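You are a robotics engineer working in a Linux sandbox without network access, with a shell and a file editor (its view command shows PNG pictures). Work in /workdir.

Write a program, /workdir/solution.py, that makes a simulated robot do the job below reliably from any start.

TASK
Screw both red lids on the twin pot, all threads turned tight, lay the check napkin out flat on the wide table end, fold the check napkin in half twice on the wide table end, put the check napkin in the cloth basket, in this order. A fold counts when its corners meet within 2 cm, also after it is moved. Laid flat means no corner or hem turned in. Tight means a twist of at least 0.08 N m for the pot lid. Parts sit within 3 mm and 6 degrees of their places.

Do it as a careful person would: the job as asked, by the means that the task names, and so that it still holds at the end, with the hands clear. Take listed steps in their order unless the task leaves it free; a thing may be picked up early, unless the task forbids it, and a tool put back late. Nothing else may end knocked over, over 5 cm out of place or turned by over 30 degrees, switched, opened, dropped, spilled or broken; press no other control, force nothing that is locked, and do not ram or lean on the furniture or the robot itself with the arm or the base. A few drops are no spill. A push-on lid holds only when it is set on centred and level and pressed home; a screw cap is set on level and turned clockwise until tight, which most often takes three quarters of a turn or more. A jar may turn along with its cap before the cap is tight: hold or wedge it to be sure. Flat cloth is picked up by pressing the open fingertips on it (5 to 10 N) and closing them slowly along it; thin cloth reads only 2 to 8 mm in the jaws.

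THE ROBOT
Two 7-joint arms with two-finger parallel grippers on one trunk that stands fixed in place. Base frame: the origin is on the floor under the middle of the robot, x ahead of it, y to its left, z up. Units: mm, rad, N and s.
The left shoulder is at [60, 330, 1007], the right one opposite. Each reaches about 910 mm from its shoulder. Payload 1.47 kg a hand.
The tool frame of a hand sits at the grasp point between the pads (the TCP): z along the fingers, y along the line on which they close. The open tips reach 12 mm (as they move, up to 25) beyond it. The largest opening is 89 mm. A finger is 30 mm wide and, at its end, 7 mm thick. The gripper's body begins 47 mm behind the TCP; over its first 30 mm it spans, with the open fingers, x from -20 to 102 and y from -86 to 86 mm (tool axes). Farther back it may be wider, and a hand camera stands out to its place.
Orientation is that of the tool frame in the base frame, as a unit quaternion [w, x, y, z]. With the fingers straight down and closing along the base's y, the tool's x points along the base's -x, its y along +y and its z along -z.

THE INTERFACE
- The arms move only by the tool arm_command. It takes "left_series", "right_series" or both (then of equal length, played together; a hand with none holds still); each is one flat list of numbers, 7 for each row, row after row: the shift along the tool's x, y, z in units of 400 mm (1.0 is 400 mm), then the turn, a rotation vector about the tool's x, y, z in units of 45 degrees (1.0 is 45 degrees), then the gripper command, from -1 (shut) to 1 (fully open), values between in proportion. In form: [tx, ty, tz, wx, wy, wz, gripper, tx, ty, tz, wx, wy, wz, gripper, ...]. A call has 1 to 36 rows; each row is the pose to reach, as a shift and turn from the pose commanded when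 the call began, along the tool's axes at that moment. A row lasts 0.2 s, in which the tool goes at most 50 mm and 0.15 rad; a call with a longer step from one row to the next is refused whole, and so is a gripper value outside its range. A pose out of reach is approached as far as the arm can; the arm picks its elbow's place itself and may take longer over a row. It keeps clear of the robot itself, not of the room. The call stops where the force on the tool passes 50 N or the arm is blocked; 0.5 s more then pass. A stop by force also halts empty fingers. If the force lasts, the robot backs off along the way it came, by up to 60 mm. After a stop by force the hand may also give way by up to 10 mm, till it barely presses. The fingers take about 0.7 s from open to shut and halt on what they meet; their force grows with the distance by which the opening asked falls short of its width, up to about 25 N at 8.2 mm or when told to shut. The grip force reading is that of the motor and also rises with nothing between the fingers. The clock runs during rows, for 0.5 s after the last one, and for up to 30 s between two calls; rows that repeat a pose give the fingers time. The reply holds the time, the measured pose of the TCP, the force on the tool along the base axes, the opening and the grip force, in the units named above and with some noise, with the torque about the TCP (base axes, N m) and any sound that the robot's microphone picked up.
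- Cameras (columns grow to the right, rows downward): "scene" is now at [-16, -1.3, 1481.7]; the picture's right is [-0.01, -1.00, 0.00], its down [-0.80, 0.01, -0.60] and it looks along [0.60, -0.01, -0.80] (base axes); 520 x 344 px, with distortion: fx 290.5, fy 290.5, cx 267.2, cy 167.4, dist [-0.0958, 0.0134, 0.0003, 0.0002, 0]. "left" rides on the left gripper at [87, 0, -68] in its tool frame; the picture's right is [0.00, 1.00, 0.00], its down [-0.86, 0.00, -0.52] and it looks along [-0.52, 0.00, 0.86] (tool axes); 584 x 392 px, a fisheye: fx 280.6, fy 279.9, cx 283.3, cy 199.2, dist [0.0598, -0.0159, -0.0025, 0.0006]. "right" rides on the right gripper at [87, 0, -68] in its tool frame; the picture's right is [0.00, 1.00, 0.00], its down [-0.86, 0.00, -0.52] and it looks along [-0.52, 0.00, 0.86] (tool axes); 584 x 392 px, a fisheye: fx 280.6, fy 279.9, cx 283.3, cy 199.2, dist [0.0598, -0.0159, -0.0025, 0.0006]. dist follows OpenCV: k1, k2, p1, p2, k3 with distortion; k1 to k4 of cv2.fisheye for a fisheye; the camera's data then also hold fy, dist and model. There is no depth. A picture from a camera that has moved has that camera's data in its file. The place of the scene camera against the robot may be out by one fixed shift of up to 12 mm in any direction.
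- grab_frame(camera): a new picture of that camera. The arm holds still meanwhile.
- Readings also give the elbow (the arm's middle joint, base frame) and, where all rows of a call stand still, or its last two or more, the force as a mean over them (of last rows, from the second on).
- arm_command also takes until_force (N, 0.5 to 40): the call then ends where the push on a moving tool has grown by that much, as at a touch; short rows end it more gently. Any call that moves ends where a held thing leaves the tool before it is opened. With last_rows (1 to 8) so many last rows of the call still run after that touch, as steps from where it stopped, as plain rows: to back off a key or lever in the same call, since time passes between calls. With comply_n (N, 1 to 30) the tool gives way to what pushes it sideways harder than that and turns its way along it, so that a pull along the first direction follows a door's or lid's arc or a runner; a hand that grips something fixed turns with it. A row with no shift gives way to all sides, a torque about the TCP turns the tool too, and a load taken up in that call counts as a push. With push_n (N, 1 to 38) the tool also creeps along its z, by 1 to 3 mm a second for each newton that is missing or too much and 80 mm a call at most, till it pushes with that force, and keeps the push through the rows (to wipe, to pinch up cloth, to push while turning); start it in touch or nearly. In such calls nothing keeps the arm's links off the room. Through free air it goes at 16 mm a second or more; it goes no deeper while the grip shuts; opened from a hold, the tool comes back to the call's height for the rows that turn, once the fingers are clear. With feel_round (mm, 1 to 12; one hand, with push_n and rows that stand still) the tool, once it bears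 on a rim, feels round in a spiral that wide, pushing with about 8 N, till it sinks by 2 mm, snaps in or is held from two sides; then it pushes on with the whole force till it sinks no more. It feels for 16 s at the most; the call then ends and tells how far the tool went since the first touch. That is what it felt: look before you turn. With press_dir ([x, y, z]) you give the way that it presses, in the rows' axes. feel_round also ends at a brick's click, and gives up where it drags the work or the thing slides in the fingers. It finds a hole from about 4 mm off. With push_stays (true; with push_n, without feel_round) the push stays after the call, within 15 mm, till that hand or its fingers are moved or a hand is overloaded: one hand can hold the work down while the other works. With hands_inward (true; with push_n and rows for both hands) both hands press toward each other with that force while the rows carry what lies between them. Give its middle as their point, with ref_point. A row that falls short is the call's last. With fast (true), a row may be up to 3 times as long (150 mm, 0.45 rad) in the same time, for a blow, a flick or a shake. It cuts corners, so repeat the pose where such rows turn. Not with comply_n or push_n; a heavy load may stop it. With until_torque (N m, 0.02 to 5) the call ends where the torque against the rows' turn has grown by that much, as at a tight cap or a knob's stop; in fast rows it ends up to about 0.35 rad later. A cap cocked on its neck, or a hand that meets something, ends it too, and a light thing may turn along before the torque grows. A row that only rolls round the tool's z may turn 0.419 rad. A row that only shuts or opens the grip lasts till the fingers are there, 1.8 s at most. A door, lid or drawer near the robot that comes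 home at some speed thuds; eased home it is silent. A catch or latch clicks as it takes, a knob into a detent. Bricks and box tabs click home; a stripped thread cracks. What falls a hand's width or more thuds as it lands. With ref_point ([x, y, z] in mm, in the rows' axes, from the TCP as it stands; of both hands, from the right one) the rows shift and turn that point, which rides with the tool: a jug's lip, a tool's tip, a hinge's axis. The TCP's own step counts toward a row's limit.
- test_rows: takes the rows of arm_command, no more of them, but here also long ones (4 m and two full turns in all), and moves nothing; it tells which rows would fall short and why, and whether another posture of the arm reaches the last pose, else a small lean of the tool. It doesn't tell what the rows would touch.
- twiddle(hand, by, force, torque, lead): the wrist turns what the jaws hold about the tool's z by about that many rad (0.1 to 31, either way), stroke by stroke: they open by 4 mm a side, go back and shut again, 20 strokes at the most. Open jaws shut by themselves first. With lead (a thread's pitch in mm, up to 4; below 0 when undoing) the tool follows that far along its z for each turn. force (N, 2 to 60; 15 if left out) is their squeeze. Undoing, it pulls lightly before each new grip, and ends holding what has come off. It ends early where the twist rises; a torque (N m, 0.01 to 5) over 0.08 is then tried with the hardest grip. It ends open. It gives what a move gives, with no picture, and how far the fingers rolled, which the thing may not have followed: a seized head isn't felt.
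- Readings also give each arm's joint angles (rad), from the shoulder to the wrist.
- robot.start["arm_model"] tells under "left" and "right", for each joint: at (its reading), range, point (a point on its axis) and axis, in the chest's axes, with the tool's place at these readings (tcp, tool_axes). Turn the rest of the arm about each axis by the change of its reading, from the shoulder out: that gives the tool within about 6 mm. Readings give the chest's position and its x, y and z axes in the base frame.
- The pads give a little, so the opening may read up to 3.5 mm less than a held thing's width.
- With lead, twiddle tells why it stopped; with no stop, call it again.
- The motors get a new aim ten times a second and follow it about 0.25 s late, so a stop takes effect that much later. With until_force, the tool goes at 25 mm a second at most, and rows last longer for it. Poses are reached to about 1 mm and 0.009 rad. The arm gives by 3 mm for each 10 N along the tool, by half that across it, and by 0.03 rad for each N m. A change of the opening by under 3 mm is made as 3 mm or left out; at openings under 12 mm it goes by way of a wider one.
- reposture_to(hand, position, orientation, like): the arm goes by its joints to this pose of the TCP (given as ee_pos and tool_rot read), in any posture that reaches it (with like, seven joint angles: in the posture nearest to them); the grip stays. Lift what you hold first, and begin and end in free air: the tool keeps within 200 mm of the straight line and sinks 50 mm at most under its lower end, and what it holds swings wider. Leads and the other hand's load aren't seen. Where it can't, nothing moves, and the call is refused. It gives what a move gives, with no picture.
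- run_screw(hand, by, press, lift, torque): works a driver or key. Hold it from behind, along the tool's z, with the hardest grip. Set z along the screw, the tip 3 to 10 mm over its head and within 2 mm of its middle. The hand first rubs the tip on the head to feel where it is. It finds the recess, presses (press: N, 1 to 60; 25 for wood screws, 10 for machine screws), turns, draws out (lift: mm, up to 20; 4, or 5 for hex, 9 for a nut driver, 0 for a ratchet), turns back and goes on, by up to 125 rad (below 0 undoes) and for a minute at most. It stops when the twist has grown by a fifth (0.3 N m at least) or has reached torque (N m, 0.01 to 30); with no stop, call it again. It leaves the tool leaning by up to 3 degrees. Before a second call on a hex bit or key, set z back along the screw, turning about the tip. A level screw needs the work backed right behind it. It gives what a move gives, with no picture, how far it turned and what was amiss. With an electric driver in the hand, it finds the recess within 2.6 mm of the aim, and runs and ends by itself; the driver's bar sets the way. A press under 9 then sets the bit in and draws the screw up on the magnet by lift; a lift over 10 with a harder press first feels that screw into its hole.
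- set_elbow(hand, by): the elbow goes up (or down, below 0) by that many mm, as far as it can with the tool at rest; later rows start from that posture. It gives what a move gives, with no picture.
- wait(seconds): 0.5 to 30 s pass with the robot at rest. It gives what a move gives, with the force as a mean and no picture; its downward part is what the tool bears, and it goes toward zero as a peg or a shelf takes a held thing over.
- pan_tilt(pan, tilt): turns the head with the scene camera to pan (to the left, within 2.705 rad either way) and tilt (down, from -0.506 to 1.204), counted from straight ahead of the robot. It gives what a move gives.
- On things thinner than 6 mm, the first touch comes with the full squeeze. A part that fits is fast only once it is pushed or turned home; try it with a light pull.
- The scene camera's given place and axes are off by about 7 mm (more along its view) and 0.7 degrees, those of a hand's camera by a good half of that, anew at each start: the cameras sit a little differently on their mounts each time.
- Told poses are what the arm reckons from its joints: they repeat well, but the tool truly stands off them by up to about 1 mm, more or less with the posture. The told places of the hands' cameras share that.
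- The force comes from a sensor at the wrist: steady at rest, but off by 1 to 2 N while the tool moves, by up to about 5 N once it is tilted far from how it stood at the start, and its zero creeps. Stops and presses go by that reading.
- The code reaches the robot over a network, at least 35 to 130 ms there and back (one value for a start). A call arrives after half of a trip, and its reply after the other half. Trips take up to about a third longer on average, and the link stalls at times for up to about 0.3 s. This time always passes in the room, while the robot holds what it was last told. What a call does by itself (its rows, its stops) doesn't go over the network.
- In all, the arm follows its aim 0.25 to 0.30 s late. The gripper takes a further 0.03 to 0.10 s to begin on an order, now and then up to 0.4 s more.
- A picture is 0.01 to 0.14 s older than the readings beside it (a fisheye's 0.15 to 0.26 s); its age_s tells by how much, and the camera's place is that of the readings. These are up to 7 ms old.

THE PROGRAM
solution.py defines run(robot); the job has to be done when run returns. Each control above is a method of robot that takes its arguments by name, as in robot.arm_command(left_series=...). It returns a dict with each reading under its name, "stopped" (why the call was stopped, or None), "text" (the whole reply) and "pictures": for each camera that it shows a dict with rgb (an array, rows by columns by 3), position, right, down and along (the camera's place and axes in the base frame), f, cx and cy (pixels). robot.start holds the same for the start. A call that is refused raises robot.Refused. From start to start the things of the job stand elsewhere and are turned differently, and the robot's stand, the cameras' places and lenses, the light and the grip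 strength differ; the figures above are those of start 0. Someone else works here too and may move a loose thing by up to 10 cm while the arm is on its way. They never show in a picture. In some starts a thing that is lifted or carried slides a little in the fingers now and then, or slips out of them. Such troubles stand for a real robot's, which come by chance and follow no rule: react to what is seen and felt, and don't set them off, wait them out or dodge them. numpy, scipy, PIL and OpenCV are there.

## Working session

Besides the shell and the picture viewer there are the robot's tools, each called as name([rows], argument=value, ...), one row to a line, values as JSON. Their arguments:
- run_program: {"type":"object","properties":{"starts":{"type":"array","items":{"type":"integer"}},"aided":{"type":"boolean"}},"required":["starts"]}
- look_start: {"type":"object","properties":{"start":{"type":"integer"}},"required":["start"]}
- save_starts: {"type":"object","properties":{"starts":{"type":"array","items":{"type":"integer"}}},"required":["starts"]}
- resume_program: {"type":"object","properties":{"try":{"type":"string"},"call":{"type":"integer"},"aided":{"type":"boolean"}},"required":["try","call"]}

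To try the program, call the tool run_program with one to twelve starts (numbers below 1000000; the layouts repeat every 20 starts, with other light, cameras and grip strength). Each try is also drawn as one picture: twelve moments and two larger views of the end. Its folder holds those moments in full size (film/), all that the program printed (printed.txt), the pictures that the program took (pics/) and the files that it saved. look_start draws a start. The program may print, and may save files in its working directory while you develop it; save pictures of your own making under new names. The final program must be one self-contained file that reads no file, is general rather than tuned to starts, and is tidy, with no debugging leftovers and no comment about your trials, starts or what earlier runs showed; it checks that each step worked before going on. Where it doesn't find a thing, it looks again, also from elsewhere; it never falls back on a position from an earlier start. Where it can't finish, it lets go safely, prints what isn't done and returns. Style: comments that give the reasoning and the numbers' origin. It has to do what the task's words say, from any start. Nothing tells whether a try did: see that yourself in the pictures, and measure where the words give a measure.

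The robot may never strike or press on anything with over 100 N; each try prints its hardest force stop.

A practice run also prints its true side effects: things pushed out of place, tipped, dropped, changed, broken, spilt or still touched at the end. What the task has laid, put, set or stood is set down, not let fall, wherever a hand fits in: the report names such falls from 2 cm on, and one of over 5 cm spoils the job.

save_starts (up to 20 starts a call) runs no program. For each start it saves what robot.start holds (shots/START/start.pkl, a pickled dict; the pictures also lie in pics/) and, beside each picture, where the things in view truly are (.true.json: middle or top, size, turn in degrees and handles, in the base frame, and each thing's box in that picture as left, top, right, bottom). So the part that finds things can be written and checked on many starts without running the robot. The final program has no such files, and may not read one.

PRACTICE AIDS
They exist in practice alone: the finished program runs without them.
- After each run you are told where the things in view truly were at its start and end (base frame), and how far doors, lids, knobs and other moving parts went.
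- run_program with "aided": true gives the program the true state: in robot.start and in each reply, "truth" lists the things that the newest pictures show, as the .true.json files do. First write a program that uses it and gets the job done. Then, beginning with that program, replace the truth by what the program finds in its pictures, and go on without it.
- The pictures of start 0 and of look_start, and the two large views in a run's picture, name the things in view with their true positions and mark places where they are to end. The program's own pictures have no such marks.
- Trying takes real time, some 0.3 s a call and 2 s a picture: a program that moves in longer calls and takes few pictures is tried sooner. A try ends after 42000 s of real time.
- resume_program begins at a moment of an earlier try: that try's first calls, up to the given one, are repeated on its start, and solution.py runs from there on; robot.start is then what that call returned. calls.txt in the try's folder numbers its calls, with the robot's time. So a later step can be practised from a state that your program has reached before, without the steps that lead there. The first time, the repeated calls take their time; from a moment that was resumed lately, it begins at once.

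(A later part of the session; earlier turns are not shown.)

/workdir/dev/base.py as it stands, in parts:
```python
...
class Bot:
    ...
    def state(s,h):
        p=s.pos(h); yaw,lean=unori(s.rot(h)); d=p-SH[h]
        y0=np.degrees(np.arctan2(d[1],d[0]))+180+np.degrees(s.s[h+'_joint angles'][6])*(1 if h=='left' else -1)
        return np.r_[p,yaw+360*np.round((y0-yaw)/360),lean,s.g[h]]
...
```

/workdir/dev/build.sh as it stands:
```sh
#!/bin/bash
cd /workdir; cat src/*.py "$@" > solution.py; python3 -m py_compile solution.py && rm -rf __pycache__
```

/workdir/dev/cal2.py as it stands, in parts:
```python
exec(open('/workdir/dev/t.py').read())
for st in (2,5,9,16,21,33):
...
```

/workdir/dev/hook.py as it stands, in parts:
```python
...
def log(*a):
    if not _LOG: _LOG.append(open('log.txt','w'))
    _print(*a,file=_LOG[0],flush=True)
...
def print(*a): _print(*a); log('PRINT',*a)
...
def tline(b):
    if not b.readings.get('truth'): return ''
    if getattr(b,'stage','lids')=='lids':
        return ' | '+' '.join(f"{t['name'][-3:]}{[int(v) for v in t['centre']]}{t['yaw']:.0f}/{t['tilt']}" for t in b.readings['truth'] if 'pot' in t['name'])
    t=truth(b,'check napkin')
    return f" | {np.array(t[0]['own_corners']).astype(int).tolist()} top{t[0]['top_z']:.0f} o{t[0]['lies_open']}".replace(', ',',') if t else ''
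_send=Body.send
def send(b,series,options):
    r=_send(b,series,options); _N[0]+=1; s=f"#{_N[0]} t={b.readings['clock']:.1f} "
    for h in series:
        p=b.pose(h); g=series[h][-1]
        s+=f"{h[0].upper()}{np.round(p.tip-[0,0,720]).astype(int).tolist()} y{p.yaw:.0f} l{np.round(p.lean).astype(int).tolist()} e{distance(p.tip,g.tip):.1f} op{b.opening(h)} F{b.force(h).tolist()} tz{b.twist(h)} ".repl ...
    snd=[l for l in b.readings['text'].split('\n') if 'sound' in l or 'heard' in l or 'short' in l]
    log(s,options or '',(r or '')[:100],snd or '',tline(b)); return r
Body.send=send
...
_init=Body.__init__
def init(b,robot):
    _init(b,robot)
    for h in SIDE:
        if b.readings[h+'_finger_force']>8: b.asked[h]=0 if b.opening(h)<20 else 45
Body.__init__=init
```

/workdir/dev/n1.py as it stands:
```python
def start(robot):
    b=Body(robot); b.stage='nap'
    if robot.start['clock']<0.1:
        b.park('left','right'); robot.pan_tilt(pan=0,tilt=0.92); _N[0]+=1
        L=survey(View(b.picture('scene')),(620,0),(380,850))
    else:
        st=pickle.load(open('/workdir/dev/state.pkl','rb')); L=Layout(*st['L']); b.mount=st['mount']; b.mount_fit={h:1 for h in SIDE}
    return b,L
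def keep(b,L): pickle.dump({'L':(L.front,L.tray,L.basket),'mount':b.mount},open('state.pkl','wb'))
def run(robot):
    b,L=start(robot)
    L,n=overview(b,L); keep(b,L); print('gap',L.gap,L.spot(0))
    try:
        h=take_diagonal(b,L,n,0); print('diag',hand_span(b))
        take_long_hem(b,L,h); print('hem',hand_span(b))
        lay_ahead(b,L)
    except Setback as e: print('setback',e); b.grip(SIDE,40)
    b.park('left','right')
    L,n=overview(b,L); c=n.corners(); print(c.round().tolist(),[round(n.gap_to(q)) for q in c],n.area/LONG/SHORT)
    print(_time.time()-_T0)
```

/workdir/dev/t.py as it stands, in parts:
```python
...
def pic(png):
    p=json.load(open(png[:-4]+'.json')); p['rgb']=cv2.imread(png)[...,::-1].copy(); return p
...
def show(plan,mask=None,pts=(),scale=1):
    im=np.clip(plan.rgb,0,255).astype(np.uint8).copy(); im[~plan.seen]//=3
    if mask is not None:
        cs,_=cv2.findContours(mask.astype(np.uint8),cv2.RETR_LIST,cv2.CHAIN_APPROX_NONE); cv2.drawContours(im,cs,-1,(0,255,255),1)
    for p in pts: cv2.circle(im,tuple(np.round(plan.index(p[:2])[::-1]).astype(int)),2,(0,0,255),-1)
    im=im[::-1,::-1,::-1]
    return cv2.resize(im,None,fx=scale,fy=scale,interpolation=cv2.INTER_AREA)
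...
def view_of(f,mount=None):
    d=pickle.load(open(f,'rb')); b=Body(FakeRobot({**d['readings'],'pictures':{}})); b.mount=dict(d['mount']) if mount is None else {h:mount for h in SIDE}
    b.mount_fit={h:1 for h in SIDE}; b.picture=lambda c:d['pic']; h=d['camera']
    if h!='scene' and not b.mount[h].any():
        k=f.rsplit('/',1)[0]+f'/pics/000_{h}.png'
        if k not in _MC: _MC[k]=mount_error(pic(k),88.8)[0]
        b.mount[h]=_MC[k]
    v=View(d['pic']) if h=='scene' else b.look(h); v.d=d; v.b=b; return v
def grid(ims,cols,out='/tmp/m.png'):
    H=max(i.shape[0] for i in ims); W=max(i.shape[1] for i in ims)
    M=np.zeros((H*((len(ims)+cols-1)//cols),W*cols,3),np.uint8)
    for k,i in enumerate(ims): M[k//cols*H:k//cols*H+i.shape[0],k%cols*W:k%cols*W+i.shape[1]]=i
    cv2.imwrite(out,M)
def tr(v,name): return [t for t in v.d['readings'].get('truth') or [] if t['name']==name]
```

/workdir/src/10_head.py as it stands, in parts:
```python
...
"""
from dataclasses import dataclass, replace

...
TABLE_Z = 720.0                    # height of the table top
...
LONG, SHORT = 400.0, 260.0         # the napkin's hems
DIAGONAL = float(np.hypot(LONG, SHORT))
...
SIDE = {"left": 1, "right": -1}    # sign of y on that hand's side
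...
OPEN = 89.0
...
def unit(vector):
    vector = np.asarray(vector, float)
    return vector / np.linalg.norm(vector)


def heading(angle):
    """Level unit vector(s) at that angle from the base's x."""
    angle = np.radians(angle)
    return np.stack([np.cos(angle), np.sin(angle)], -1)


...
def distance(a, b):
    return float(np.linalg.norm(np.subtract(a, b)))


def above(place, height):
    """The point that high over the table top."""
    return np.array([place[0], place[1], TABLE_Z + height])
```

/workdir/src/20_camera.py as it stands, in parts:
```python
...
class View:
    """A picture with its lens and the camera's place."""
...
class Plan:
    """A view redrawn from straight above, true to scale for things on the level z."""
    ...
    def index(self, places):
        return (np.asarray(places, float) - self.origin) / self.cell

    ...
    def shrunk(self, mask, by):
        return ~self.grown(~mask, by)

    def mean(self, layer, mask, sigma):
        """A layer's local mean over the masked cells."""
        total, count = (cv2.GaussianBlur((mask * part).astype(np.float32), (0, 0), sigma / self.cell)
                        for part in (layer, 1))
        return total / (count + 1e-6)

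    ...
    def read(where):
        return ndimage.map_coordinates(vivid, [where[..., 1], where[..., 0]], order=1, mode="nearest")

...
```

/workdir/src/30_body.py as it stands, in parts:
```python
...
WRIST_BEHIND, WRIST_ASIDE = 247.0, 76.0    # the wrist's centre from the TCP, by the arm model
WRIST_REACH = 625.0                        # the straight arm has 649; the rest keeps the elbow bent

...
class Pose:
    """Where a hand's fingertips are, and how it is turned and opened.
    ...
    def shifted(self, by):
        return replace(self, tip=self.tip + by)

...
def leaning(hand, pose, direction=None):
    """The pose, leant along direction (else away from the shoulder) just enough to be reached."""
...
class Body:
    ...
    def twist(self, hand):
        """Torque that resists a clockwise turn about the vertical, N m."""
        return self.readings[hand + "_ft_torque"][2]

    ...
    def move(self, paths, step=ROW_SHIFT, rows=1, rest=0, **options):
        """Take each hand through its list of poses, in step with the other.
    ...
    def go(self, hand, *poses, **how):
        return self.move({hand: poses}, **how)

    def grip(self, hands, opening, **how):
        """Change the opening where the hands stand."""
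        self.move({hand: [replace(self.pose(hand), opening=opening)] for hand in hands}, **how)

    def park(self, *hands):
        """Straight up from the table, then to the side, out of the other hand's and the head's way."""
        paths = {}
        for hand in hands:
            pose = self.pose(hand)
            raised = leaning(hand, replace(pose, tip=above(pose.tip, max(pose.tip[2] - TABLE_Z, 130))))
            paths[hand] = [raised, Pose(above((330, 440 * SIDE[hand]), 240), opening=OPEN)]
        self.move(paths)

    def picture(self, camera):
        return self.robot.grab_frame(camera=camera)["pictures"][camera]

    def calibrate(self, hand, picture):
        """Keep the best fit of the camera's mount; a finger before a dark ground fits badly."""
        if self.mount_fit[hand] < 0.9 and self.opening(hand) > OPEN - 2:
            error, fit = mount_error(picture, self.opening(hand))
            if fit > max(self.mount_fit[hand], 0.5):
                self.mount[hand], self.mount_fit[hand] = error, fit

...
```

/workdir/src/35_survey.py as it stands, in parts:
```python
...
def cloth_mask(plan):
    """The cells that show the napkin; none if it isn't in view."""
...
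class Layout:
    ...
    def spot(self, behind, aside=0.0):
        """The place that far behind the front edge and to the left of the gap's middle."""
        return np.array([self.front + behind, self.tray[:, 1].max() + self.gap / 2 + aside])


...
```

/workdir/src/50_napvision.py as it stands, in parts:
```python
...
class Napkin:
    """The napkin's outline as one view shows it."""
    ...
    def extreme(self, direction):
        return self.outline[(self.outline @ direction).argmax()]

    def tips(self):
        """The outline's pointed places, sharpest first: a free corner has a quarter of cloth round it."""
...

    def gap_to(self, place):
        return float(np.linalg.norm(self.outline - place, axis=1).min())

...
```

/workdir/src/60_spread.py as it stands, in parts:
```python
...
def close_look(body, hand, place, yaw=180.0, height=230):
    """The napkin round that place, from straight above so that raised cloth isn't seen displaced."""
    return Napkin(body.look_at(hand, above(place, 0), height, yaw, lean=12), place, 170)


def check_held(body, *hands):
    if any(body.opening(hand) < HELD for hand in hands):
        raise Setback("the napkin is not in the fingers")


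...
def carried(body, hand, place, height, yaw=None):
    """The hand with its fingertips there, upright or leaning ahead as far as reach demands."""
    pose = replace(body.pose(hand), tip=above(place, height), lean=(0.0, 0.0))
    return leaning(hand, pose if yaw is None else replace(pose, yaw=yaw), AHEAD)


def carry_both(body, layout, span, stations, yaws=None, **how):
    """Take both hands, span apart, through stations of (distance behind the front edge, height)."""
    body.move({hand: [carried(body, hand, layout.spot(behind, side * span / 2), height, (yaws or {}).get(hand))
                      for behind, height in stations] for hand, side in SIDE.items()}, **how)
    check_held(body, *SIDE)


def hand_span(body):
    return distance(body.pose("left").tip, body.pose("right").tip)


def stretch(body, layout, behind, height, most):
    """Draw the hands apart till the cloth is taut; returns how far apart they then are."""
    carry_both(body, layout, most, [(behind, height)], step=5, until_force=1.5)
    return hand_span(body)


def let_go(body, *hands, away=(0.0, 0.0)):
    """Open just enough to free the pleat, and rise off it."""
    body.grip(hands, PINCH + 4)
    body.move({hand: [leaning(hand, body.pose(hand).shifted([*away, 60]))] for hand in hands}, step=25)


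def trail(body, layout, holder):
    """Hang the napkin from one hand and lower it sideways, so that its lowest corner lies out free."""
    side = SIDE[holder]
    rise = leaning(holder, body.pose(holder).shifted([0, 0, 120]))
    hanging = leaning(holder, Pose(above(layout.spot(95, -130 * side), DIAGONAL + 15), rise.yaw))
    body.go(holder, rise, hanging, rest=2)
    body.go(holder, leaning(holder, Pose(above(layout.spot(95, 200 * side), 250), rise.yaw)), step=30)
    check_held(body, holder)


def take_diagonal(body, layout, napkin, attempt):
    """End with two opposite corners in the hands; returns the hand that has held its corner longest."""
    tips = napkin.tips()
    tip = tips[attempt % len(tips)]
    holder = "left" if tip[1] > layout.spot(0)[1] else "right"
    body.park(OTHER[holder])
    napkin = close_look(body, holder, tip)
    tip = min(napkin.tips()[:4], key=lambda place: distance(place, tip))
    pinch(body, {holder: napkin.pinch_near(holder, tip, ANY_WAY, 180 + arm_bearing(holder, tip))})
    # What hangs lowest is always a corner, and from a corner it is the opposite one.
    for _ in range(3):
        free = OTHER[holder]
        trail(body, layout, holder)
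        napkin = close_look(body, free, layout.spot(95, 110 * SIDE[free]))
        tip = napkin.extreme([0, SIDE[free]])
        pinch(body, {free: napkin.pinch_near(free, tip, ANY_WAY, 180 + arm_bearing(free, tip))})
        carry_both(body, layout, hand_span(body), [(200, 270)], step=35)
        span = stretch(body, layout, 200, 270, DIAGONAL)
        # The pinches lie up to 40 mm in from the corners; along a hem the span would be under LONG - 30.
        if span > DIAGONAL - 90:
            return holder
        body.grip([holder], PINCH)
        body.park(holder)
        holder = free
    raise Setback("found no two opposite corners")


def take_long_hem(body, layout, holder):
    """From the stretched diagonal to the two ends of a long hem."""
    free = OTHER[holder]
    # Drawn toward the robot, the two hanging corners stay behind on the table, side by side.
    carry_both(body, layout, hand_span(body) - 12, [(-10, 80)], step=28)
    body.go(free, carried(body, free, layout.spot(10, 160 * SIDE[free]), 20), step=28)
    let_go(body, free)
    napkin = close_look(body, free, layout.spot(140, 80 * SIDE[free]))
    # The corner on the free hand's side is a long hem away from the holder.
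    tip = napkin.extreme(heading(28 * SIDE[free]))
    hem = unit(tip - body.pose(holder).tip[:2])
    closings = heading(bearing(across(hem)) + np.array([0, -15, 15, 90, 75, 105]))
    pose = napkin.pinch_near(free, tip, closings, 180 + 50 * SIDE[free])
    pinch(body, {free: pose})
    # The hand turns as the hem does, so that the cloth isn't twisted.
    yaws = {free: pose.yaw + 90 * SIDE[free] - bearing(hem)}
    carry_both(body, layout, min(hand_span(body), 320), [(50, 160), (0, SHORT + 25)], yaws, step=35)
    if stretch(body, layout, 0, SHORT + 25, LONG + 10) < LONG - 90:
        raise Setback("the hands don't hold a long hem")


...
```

View /tmp/m.png

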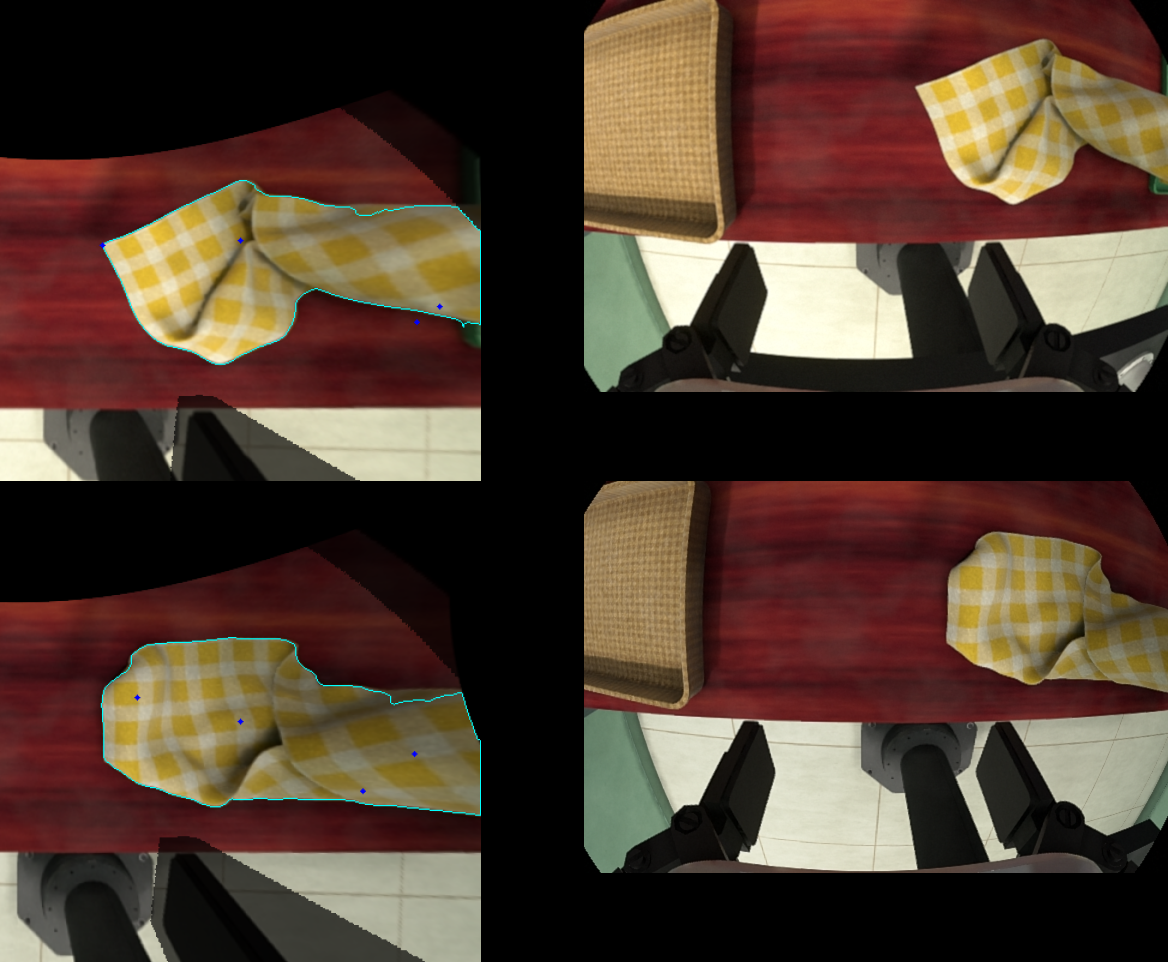

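```bash
cd /workdir && python3 - <<'E'
s=open('src/30_body.py').read()
i=s.index('    def park('); j=s.index('    def picture(')
s=s[:i]+'''    def park(self, *hands):
        """Straight up from the table, then to the side, out of the other hand's and the head's way."""
        paths = {}
        for hand in hands:
            pose, home = self.pose(hand), Pose(above((330, 440 * SIDE[hand]), 240), opening=OPEN)
            if distance(pose.tip, home.tip) > 20 or pose.opening < OPEN - 2:
                paths[hand] = [leaning(hand, replace(pose, tip=above(pose.tip, max(pose.tip[2] - TABLE_Z, 130)))), home]
        if paths:
            self.move(paths)
        # The elbow wanders inward over many moves, till it would be in the other arm's way.
        for hand in paths:
            if abs(self.readings[hand + "_joint angles"][2]) > 0.45:
                with suppress(self.robot.Refused):
                    self.readings.update(self.robot.reposture_to(
                        hand=hand, position=self.readings[hand + "_ee_pos"],
                        orientation=self.readings[hand + "_tool_rot"], like=PARKED_JOINTS))

'''+s[j:]
s=s.replace('''WRIST_REACH = 625.0 ''','''PARKED_JOINTS = [-0.39, -0.65, 0.0, 2.55, 0.0, 1.24, -0.39]    # either arm, its elbow straight up
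WRIST_REACH = 625.0 ''')
open('src/30_body.py','w').write(s)
s=open('src/10_head.py').read().replace('from dataclasses','from contextlib import suppress\nfrom dataclasses'); open('src/10_head.py','w').write(s)
s=open('src/60_spread.py').read()
s=s.replace('''def carry_both(body, layout, span, stations, yaws=None, **how):
    """Take both hands, span apart, through stations of (distance behind the front edge, height)."""
    body.move({hand: [carried(body, hand, layout.spot(behind, side * span / 2), height, (yaws or {}).get(hand))
''','''def carry_both(body, layout, span, stations, yaws=None, aside=0.0, **how):
    """Take both hands, span apart, through stations of (distance behind the front edge, height)."""
    body.move({hand: [carried(body, hand, layout.spot(behind, aside + side * span / 2), height, (yaws or {}).get(hand))
''')
i=s.index('def trail('); j=s.index('def take_diagonal')
s=s[:i]+'''def trail(body, layout, holder):
    """Hang the napkin from one hand and lower it sideways, so that its lowest corner lies out free."""
    rise = leaning(holder, body.pose(holder).shifted([0, 0, 120]))
    hanging, grazing, lowered = (
        leaning(holder, Pose(above(layout.spot(100, aside * SIDE[holder]), height), rise.yaw))
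        for aside, height in ((-150, DIAGONAL), (-10, DIAGONAL - 65), (230, 270)))
    body.go(holder, rise, hanging, rest=2)
    # The corner first only grazes the table and so bends back; lowered steeply it would tuck under.
    body.go(holder, grazing, lowered, step=30)
    check_held(body, holder)


'''+s[j:]
s=s.replace("layout.spot(95, 110 * SIDE[free])","layout.spot(100, 40 * SIDE[free])")
s=s.replace('''[(200, 270)], step=35)
        span = stretch(body, layout, 200, 270, DIAGONAL)''','''[(100, 270)], step=35)
        span = stretch(body, layout, 100, 270, DIAGONAL)''')
i=s.index('    # Drawn toward the robot, the two'); j=s.index('    hem = unit(')
s=s[:i]+'''    # Drawn over the table's front edge, the two hanging corners end up flat and side by side.
    # The right hand keeps inside the gap, off the pot; the left may pass over the low basket.
    span = hand_span(body) - 12
    carry_both(body, layout, span, [(-35, 260), (-35, 120), (230, 80)],
               aside=max(0, (span - layout.gap) / 2 + 45), step=28)
    body.go(free, carried(body, free, layout.spot(230, 150 * SIDE[free]), 20), step=28)
    let_go(body, free)
    napkin = close_look(body, free, layout.spot(90, 90 * SIDE[free]))
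    # The corner on the free hand's side is a long hem away from the holder.
    tip = napkin.extreme(heading(152 * SIDE[free]))
'''+s[j:]
s=s.replace("closings, 180 + 50 * SIDE[free])","closings, 180 + 90 * SIDE[free])")
s=s.replace("[(50, 160), (0, SHORT + 25)], yaws","[(120, 200), (20, SHORT + 25)], yaws").replace("stretch(body, layout, 0, SHORT + 25","stretch(body, layout, 20, SHORT + 25")
open('src/60_spread.py','w').write(s)
s=open('dev/hook.py').read()
s=s.replace('''tz{b.twist(h)} "''','''tz{b.twist(h)} j3={b.readings[h+'_joint angles'][2]:.1f} "''')
s=s.replace('''        s+=f"{h[0]''','''        s+=f"{h[0]''')
s=s.replace("""log(s,options or '',(r or '')[:100],snd or '',tline(b)); return r""","""log(s,options or '',('ASKED' if 'as was asked' in r else r[:200]) if r else '',snd or '',tline(b).strip()); return r""")
s=s.replace('''    _init(b,robot)
''','''    _init(b,robot)
    if not hasattr(robot,'_w'):
        robot._w=1; f=robot.reposture_to
        def g(**k):
            _N[0]+=1; log(f'#{_N[0]} reposture',k['hand']); return f(**k)
        robot.reposture_to=g
''')
open('dev/hook.py','w').write(s)
s=open('dev/n1.py').read().replace("print('setback',e); b.grip(SIDE,40)","print('setback',e); return").replace("print('diag',hand_span(b))","print('diag',hand_span(b)); b.picture('scene')")
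open('dev/n1.py','w').write(s)
E
dev/build.sh dev/hook.py dev/n1.py
```

```text
(no output)
```

run_program(starts=[5,9], aided=true)

```text
start 5: the program ran to its end; ended at 87 s after 34 calls; force stops 0; side effects: none; picture: runs/014_start5/film.png
truly, at the start (base frame, mm): twin pot middle [594.0, -239.0, 759.0], turned -90.0 degrees; pot lid middle [489.0, -194.0, 731.0], turned -90.0 degrees; pot lid middle [489.0, -284.0, 731.0], turned -90.0 degrees; check napkin middle [581.0, 70.0, 739.0], its own corners [[518.0, 124.0, 724.0], [560.0, -10.0, 731.0], [533.0, -41.0, 738.0], [625.0, 144.0, 721.0]], 30% lying open; wide table end top [565.0, 50.0, 720.0], turned 90.0 degrees; cloth basket top [500.0, 425.0, 724.0], turned -94.0 degrees; cloth basket middle [500.0, 425.0, 737.0], turned -94.0 degrees; pot tray middle [539.0, -239.0, 726.0], turned -90.0 degrees
truly, at the end (base frame, mm): twin pot middle [594.0, -239.0, 759.0], turned -90.0 degrees; pot lid middle [489.0, -194.0, 731.0], turned -90.0 degrees; pot lid middle [489.0, -284.0, 731.0], turned -90.0 degrees; check napkin middle [591.0, 107.0, 725.0], its own corners [[430.0, 292.0, 727.0], [536.0, 77.0, 736.0], [631.0, -109.0, 739.0], [627.0, 241.0, 732.0]], 40% lying open; wide table end top [565.0, 50.0, 720.0], turned 90.0 degrees; cloth basket top [500.0, 425.0, 724.0], turned -94.0 degrees; cloth basket middle [500.0, 425.0, 737.0], turned -94.0 degrees
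gap 456.0 [379.  72.]
diag 449.2351912456272
hem 347.8945091505147
[[439.0, 294.0], [653.0, -130.0], [650.0, 188.0], [642.0, 271.0]] [2, 12, 6, 1] 0.43240384615384614
393.450572013855

start 9: the program ran to its end; ended at 86 s after 34 calls; force stops 0; side effects: none; picture: runs/014_start9/film.png
truly, at the start (base frame, mm): twin pot middle [683.0, -279.0, 759.0], turned -107.0 degrees; pot lid middle [595.0, -206.0, 731.0], turned -107.0 degrees; pot lid middle [569.0, -292.0, 731.0], turned -107.0 degrees; check napkin middle [681.0, 71.0, 739.0], its own corners [[618.0, 124.0, 724.0], [660.0, -10.0, 731.0], [633.0, -40.0, 738.0], [725.0, 144.0, 721.0]], 30% lying open; wide table end top [665.0, 50.0, 720.0], turned 90.0 degrees; cloth basket top [616.0, 481.0, 724.0], turned -97.0 degrees; dish cloth middle [581.0, -551.0, 723.0], its own corners [[644.0, -607.0, 721.0], [645.0, -600.0, 723.0], [642.0, -600.0, 724.0], [639.0, -605.0, 725.0]], 27% lying open; food container middle [760.0, -540.0, 746.0], turned 94.0 degrees
truly, at the end (base frame, mm): twin pot middle [683.0, -279.0, 759.0], turned -107.0 degrees; pot lid middle [595.0, -206.0, 731.0], turned -107.0 degrees; pot lid middle [569.0, -292.0, 731.0], turned -107.0 degrees; check napkin middle [659.0, 102.0, 724.0], its own corners [[527.0, 304.0, 726.0], [590.0, -92.0, 730.0], [773.0, -81.0, 745.0], [735.0, 282.0, 731.0]], 74% lying open; wide table end top [665.0, 50.0, 720.0], turned 90.0 degrees; cloth basket top [616.0, 481.0, 724.0], turned -97.0 degrees; cloth basket middle [616.0, 481.0, 737.0], turned -97.0 degrees
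gap 510.0 [479.  96.]
diag 462.42410047382026
hem 351.01745732655246
[[499.0, 311.0], [558.0, -47.0], [747.0, -45.0], [773.0, 286.0]] [30, 11, 6, 9] 0.7967403846153847
370.6988925933838
```

```bash
cd /workdir && sed -n '11,33p' runs/014_start5/log.txt | cut -c1-290 | sed 's/ tz[-0-9.]*//g; s/ F\[[^]]*\]//g';  sed -n '16,33p' runs/014_start9/log.txt | cut -c1-290 | sed 's/ tz[-0-9.]*//g; s/ F\[[^]]*\]//g'; cat > dev/sv.py <<'E'
import sys
exec(open('/workdir/dev/t.py').read())
# sv.py cols scale files: plan views of the napkin with true corners
ims=[]
for f in sys.argv[3:]:
    v=view_of(f); t=tr(v,'check napkin'); sc=float(sys.argv[2])
    if v.d['camera']=='scene': im=cv2.resize(v.rgb[:260,100:440,::-1],None,fx=1.6*sc,fy=1.6*sc)
    else:
        c=np.array(t[0]['own_corners']) if t else []; p=Plan(v,t[0]['centre'] if t else v.place,(210,270),722); im=show(p,cloth_mask(p),c,sc)
    im=np.ascontiguousarray(im); cv2.putText(im,f[5:],(3,12),0,0.4,(255,255,0)); ims.append(im)
grid(ims,int(sys.argv[1]))
E
python3 dev/sv.py 4 0.75 runs/014_start5/v01[3-9]* runs/014_start5/v0[23]* runs/014_start9/v01[3-9]* runs/014_start9/v0[23]*
```

```text
#11 t=30.2 R[477,-157,269] y255 l[0,0] e2.4 op1.9 j3=0.9     | [[525,141,721],[494,-108,772],[465,-168,980],[464,-54,730]] top1001 o0.23
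#12 t=33.1 L[443,112,120] y180 l[12,0] e1.2 op88.8 j3=0.3     | [[525,141,721],[494,-108,772],[465,-168,980],[464,-54,730]] top1001 o0.23
#13 pic left
#14 t=35.9 L[525,113,4] y150 l[0,0] e0.8 op32.4 j3=0.3     | [[523,140,721],[494,-108,772],[465,-168,980],[464,-54,730]] top1001 o0.23
#15 t=39.5 L[526,111,1] y150 l[1,0] e3.7 op1.9 j3=0.2  {'push_n': 6}   | [[518,129,720],[500,-100,773],[465,-168,980],[464,-54,730]] top1001 o0.22
#16 t=42.0 L[480,264,268] y150 l[0,0] e2.2 op1.9 j3=0.2 R[479,-119,270] y255 l[0,0] e0.6 op1.9 j3=0.9     | [[469,278,977],[492,55,854],[467,-129,980],[484,173,793]] top1002 o0.3
#17 t=44.4 L[479,296,269] y150 l[0,0] e14.2 op1.9 j3=0.2 R[479,-153,270] y255 l[0,0] e13.7 op1.9 j3=0.9  {'until_force': 1.5} ASKED  | [[469,312,978],[468,-16,808],[468,-164,981],[484,157,819]] top1003 o0.18
PRINT diag 449.2351912456272
#18 pic scene
#19 t=49.3 L[610,326,81] y150 l[0,0] e1.1 op1.9 j3=0.1 R[610,-112,80] y255 l[0,0] e1.5 op1.9 j3=0.8     | [[600,341,790],[468,13,726],[599,-122,790],[503,205,729]] top813 o0.38
#20 t=51.1 L[609,221,21] y150 l[0,0] e0.7 op1.9 j3=0.1     | [[598,236,731],[464,3,726],[598,-123,791],[510,197,729]] top813 o0.43
#21 t=52.1 L[609,222,20] y150 l[0,0] e0.1 op36.0 j3=0.1     | [[598,249,733],[464,3,726],[598,-123,791],[510,197,729]] top813 o0.43
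#22 t=53.3 L[609,221,79] y150 l[0,0] e1.1 op36.0 j3=0.1     | [[587,248,736],[464,3,726],[598,-123,791],[510,197,729]] top813 o0.43
#23 t=55.5 L[433,162,122] y180 l[12,0] e1.7 op88.8 j3=0.2     | [[587,248,736],[464,3,726],[597,-123,791],[510,197,729]] top813 o0.43
#24 pic left
#25 t=60.4 L[537,195,5] y287 l[0,0] e0.7 op32.4 j3=0.0     | [[587,248,736],[464,3,726],[598,-123,791],[509,197,729]] top813 o0.43
#26 t=66.4 L[539,195,1] y287 l[0,0] e4.4 op1.9 j3=0.0  {'push_n': 6}   | [[564,244,737],[463,1,726],[597,-123,791],[523,199,730]] top813 o0.4
#27 t=69.8 L[400,232,283] y270 l[0,0] e2.2 op1.9 j3=0.1 R[399,-88,285] y255 l[0,0] e0.5 op1.9 j3=1.0     | [[438,280,793],[377,72,859],[387,-99,996],[383,227,997]] top1018 o0.19
#28 t=71.4 L[399,245,283] y270 l[0,0] e32.1 op1.9 j3=0.1 R[399,-103,285] y255 l[0,0] e30.1 op1.9 j3=0.9  {'until_force': 1.5} ASKED  | [[440,270,790],[382,77,891],[386,-113,998],[385,239,997]] top1018 o0.16
PRINT hem 347.8945091505147
#29 t=77.2 L[648,242,9] y270 l[0,0] e1.5 op1.9 j3=0.0 R[649,-99,10] y255 l[0,0] e1.9 op1.9 j3=0.7     | [[431,293,727],[536,77,737],[635,-109,722],[633,237,732]] top742 o0.4
#30 t=78.4 L[647,242,8] y270 l[0,0] e0.1 op36.0 j3=0.0 R[649,-99,10] y255 l[0,0] e0.1 op36.0 j3=0.7     | [[430,292,727],[536,77,736],[620,-102,725],[621,242,729]] top744 o0.4
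#31 t=79.8 L[663,242,69] y270 l[0,0] e0.6 op36.0 j3=0.0 R[664,-99,69] y255 l[0,0] e0.4 op36.0 j3=0.8     | [[430,292,727],[536,77,736],[631,-109,739],[627,241,732]] top748 o0.4
#16 t=42.8 L[578,278,266] y120 l[0,0] e4.5 op1.7 j3=0.6 R[579,-84,270] y255 l[0,0] e0.7 op2.0 j3=0.8     | [[566,298,985],[548,33,810],[568,-95,979],[578,192,759]] top1006 o0.22
#17 t=45.9 L[579,327,270] y120 l[0,0] e7.8 op1.7 j3=0.5 R[579,-136,270] y255 l[0,0] e6.9 op2.0 j3=0.8  {'until_force': 1.5} ASKED  | [[567,347,989],[565,52,856],[568,-147,979],[579,172,802]] top1005 o0.14
PRINT diag 462.42410047382026
#18 pic scene
#19 t=50.5 L[711,337,81] y119 l[0,0] e1.8 op1.7 j3=0.4 R[709,-113,80] y255 l[0,0] e1.1 op2.0 j3=0.6     | [[699,357,800],[614,65,730],[699,-125,788],[567,189,729]] top814 o0.36
#20 t=52.1 L[709,246,20] y120 l[0,0] e0.5 op1.7 j3=0.4     | [[697,266,739],[606,52,730],[699,-125,789],[570,184,729]] top814 o0.43
#21 t=53.2 L[709,246,20] y120 l[0,0] e0.1 op35.7 j3=0.4     | [[691,261,734],[606,52,730],[699,-125,789],[570,184,729]] top814 o0.44
#22 t=54.4 L[709,246,80] y120 l[0,0] e0.5 op35.7 j3=0.4     | [[687,257,727],[606,52,730],[699,-125,789],[570,184,729]] top814 o0.44
#23 t=57.4 L[532,186,121] y180 l[12,0] e0.3 op88.7 j3=0.3     | [[687,257,727],[606,52,730],[699,-125,789],[570,184,729]] top814 o0.44
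#24 pic left
#25 t=62.8 L[599,184,5] y309 l[0,0] e0.8 op31.6 j3=0.0     | [[687,257,727],[606,52,730],[699,-125,789],[570,184,729]] top814 o0.44
#26 t=66.0 L[601,184,1] y309 l[0,-1] e4.1 op2.0 j3=0.0  {'push_n': 6}   | [[675,252,726],[603,51,730],[699,-125,789],[583,192,729]] top814 o0.42
#27 t=68.9 L[499,255,282] y285 l[-1,0] e3.0 op2.0 j3=0.0 R[498,-64,285] y255 l[0,0] e1.0 op2.0 j3=0.9     | [[463,290,777],[447,144,947],[490,-77,993],[484,268,996]] top1018 o0.23
#28 t=70.6 L[499,271,283] y285 l[-1,0] e30.1 op2.0 j3=0.0 R[499,-80,285] y255 l[0,0] e28.9 op2.0 j3=0.9  {'until_force': 1.5} ASKED  | [[485,290,771],[508,-24,827],[483,-89,1000],[482,284,1003]] top1017 o0.13
PRINT hem 351.01745732655246
#29 t=75.7 L[750,269,8] y285 l[0,0] e1.8 op2.0 j3=0.0 R[749,-75,7] y255 l[8,0] e1.1 op2.0 j3=0.5     | [[527,305,726],[590,-92,730],[735,-84,721],[734,281,731]] top741 o0.73
#30 t=76.9 L[750,269,9] y285 l[0,0] e0.3 op36.0 j3=0.0 R[749,-75,7] y255 l[8,0] e0.2 op36.0 j3=0.5     | [[527,304,726],[590,-92,730],[720,-76,721],[718,276,732]] top741 o0.73
#31 t=78.2 L[765,268,69] y285 l[2,0] e0.2 op36.0 j3=-0.0 R[763,-75,67] y255 l[12,1] e0.8 op36.0 j3=0.5     | [[527,304,726],[590,-92,730],[773,-81,745],[735,282,731]] top746 o0.73
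```

View /tmp/m.png

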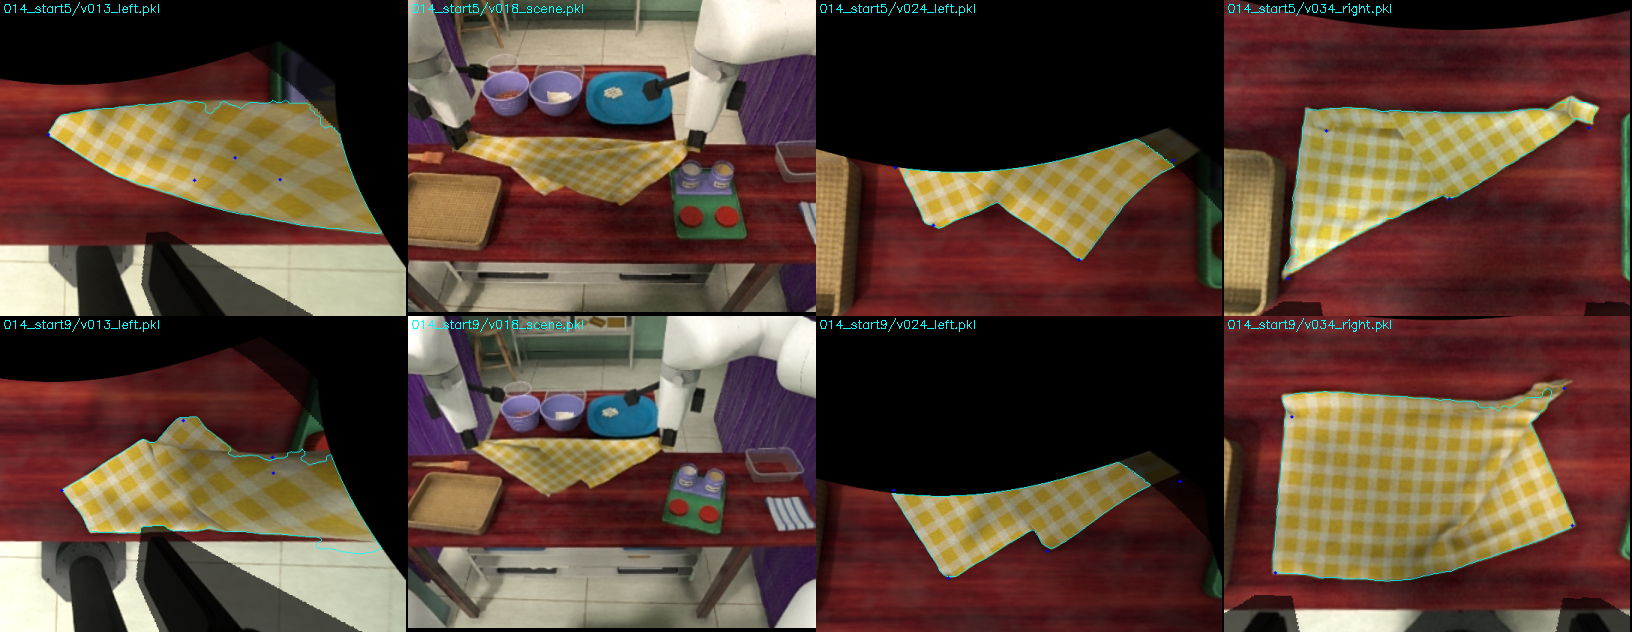

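View /workdir/runs/014_start5/film.png

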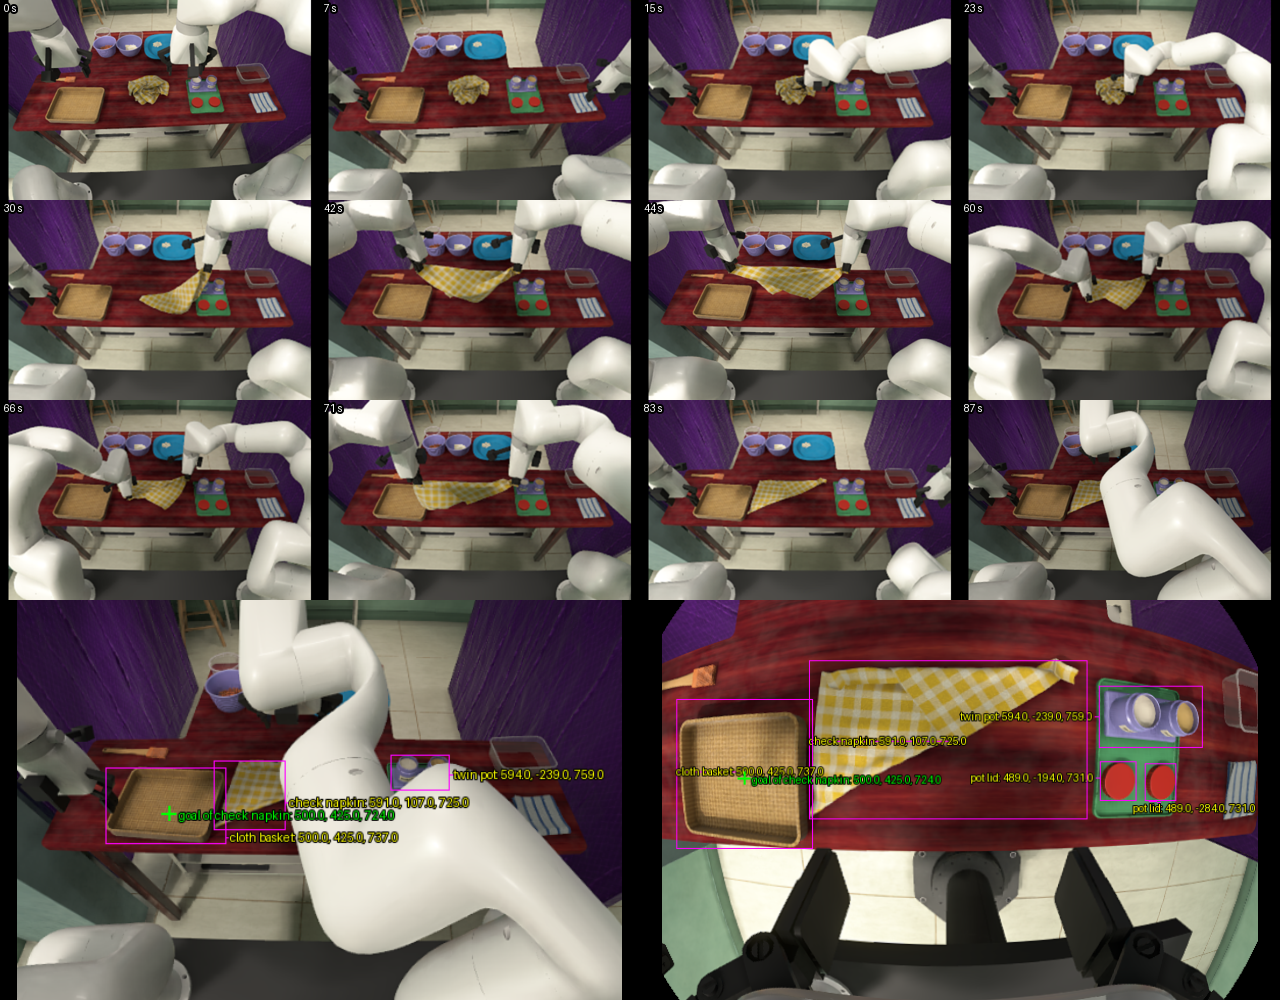

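```bash
cd /workdir
tail -5 runs/014_start5/log.txt | cut -c1-200; python3 - <<'E'
s=open('/workdir/src/50_napvision.py').read()
s=s.replace('''    def gap_to(self, place):''','''    def slant(self):
        """How far most of the checks are turned to the left of the base's axes, from -45 to 45 degrees."""
        inner = self.plan.shrunk(self.mask, 5)
        blueness = self.plan.mean(self.plan.blueness, inner, 2)
        slope = (np.gradient(blueness, axis=0) + 1j * np.gradient(blueness, axis=1))[inner]
        # The fourth power makes the four sides of a check alike.
        return np.angle((slope ** 4 / (np.abs(slope) ** 2 + 1e-9)).sum(), deg=True) / 4

    def gap_to(self, place):''')
open('/workdir/src/50_napvision.py','w').write(s)
E
cat > /tmp/a.py <<'E'
exec(open('/workdir/dev/t.py').read())
ims=[]
for st in (5,9):
    v=view_of(f'runs/014_start{st}/v018_scene.pkl'); c=(v.b.pose('left').tip+v.b.pose('right').tip)/2
    n=Napkin(v,c[:2]-[60,0],(170,270),height=270); print(n.slant()); ims.append(show(n.plan,n.mask))
    v=view_of(f'runs/014_start{st}/v034_right.pkl'); n=Napkin(v,tr(v,'check napkin')[0]['centre'],(200,270)); print(n.slant(),n.tips()[:5])
for f in ('038','040','042'):
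    v=View(pic(f'runs/006_start0/pics/{f}_scene.png')); n=Napkin(v,(560,12) if f!='042' else (400,12),(170,270),height=270 if f!='042' else 60); print(n.slant()); ims.append(show(n.plan,n.mask))
grid(ims,3)
E
python3 /tmp/a.py
```

```text
#32 t=83.4 L[329,441,240] y180 l[0,0] e1.0 op88.3 F[0.2,-0.1,-0.5] tz0.0 j3=-0.2 R[329,-440,239] y180 l[0,0] e1.2 op88.8 F[0.1,0.1,-0.2] tz0.0 j3=0.5     | [[430,292,727],[536,77,736],[631,-109,739],[
#33 t=86.8 R[488,72,301] y180 l[20,0] e1.6 op88.8 F[0.1,0.0,0.4] tz0.0 j3=1.5     | [[430,292,727],[536,77,736],[631,-109,739],[627,241,732]] top748 o0.4
#34 pic right
PRINT [[439.0, 294.0], [653.0, -130.0], [650.0, 188.0], [642.0, 271.0]] [2, 12, 6, 1] 0.43240384615384614
PRINT 393.450572013855
5.1047077
14.906398 [array([443., 296.]), array([ 638., -109.]), array([653., 268.]), array([501., 288.]), array([537.,  76.])]
2.7475607
-1.4362895 [array([773., -59.]), array([760., 294.]), array([591., -94.]), array([531., 306.]), array([750.,  -2.])]
-9.053077
-7.5403156Traceback (most recent call last):
  File "/tmp/a.py", line 8, in <module>
    v=View(pic(f'runs/006_start0/pics/{f}_scene.png')); n=Napkin(v,(560,12) if f!='042' else (400,12),(170,270),height=270 if f!='042' else 60); print(n.slant()); ims.append(show(n.plan,n.mask))
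                                                          ~~~~~~^^^^^^^^^^^^^^^^^^^^^^^^^^^^^^^^^^^^^^^^^^^^^^^^^^^^^^^^^^^^^^^^^^^^^^^^^^^^^^^
  File "/workdir/src/50_napvision.py", line 16, in __init__
    raise Setback("the napkin is not in view")
Setback: the napkin is not in view
```

View /tmp/m.png

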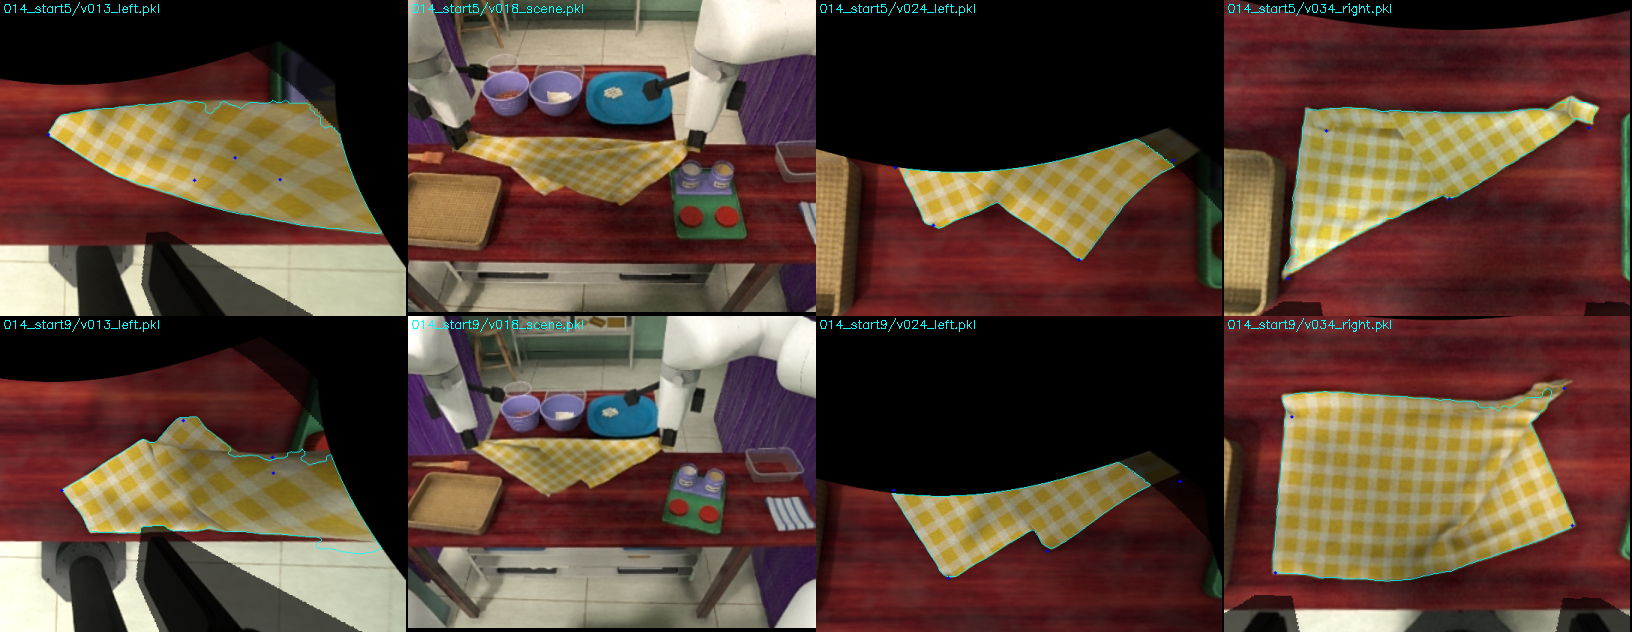

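```bash
cd /workdir && cat > /tmp/a.py <<'E'
exec(open('/workdir/dev/t.py').read())
ims=[]
for st in (5,9):
    v=view_of(f'runs/014_start{st}/v018_scene.pkl'); c=(v.b.pose('left').tip+v.b.pose('right').tip)/2
    n=Napkin(v,c[:2]-[60,0],(110,270),height=270); print(n.slant()); ims.append(show(n.plan,n.mask,(),1.4))
for f in ('038','040','042'):
    v=View(pic(f'runs/006_start0/pics/{f}_scene.png')); p=Plan(v,(560,12) if f!='042' else (440,12),(110,270),990 if f!='042' else 740); ims.append(show(p,cloth_mask(p),(),1.4))
grid(ims,2)
E
python3 /tmp/a.py
```

```text
5.042935
2.7475607
```

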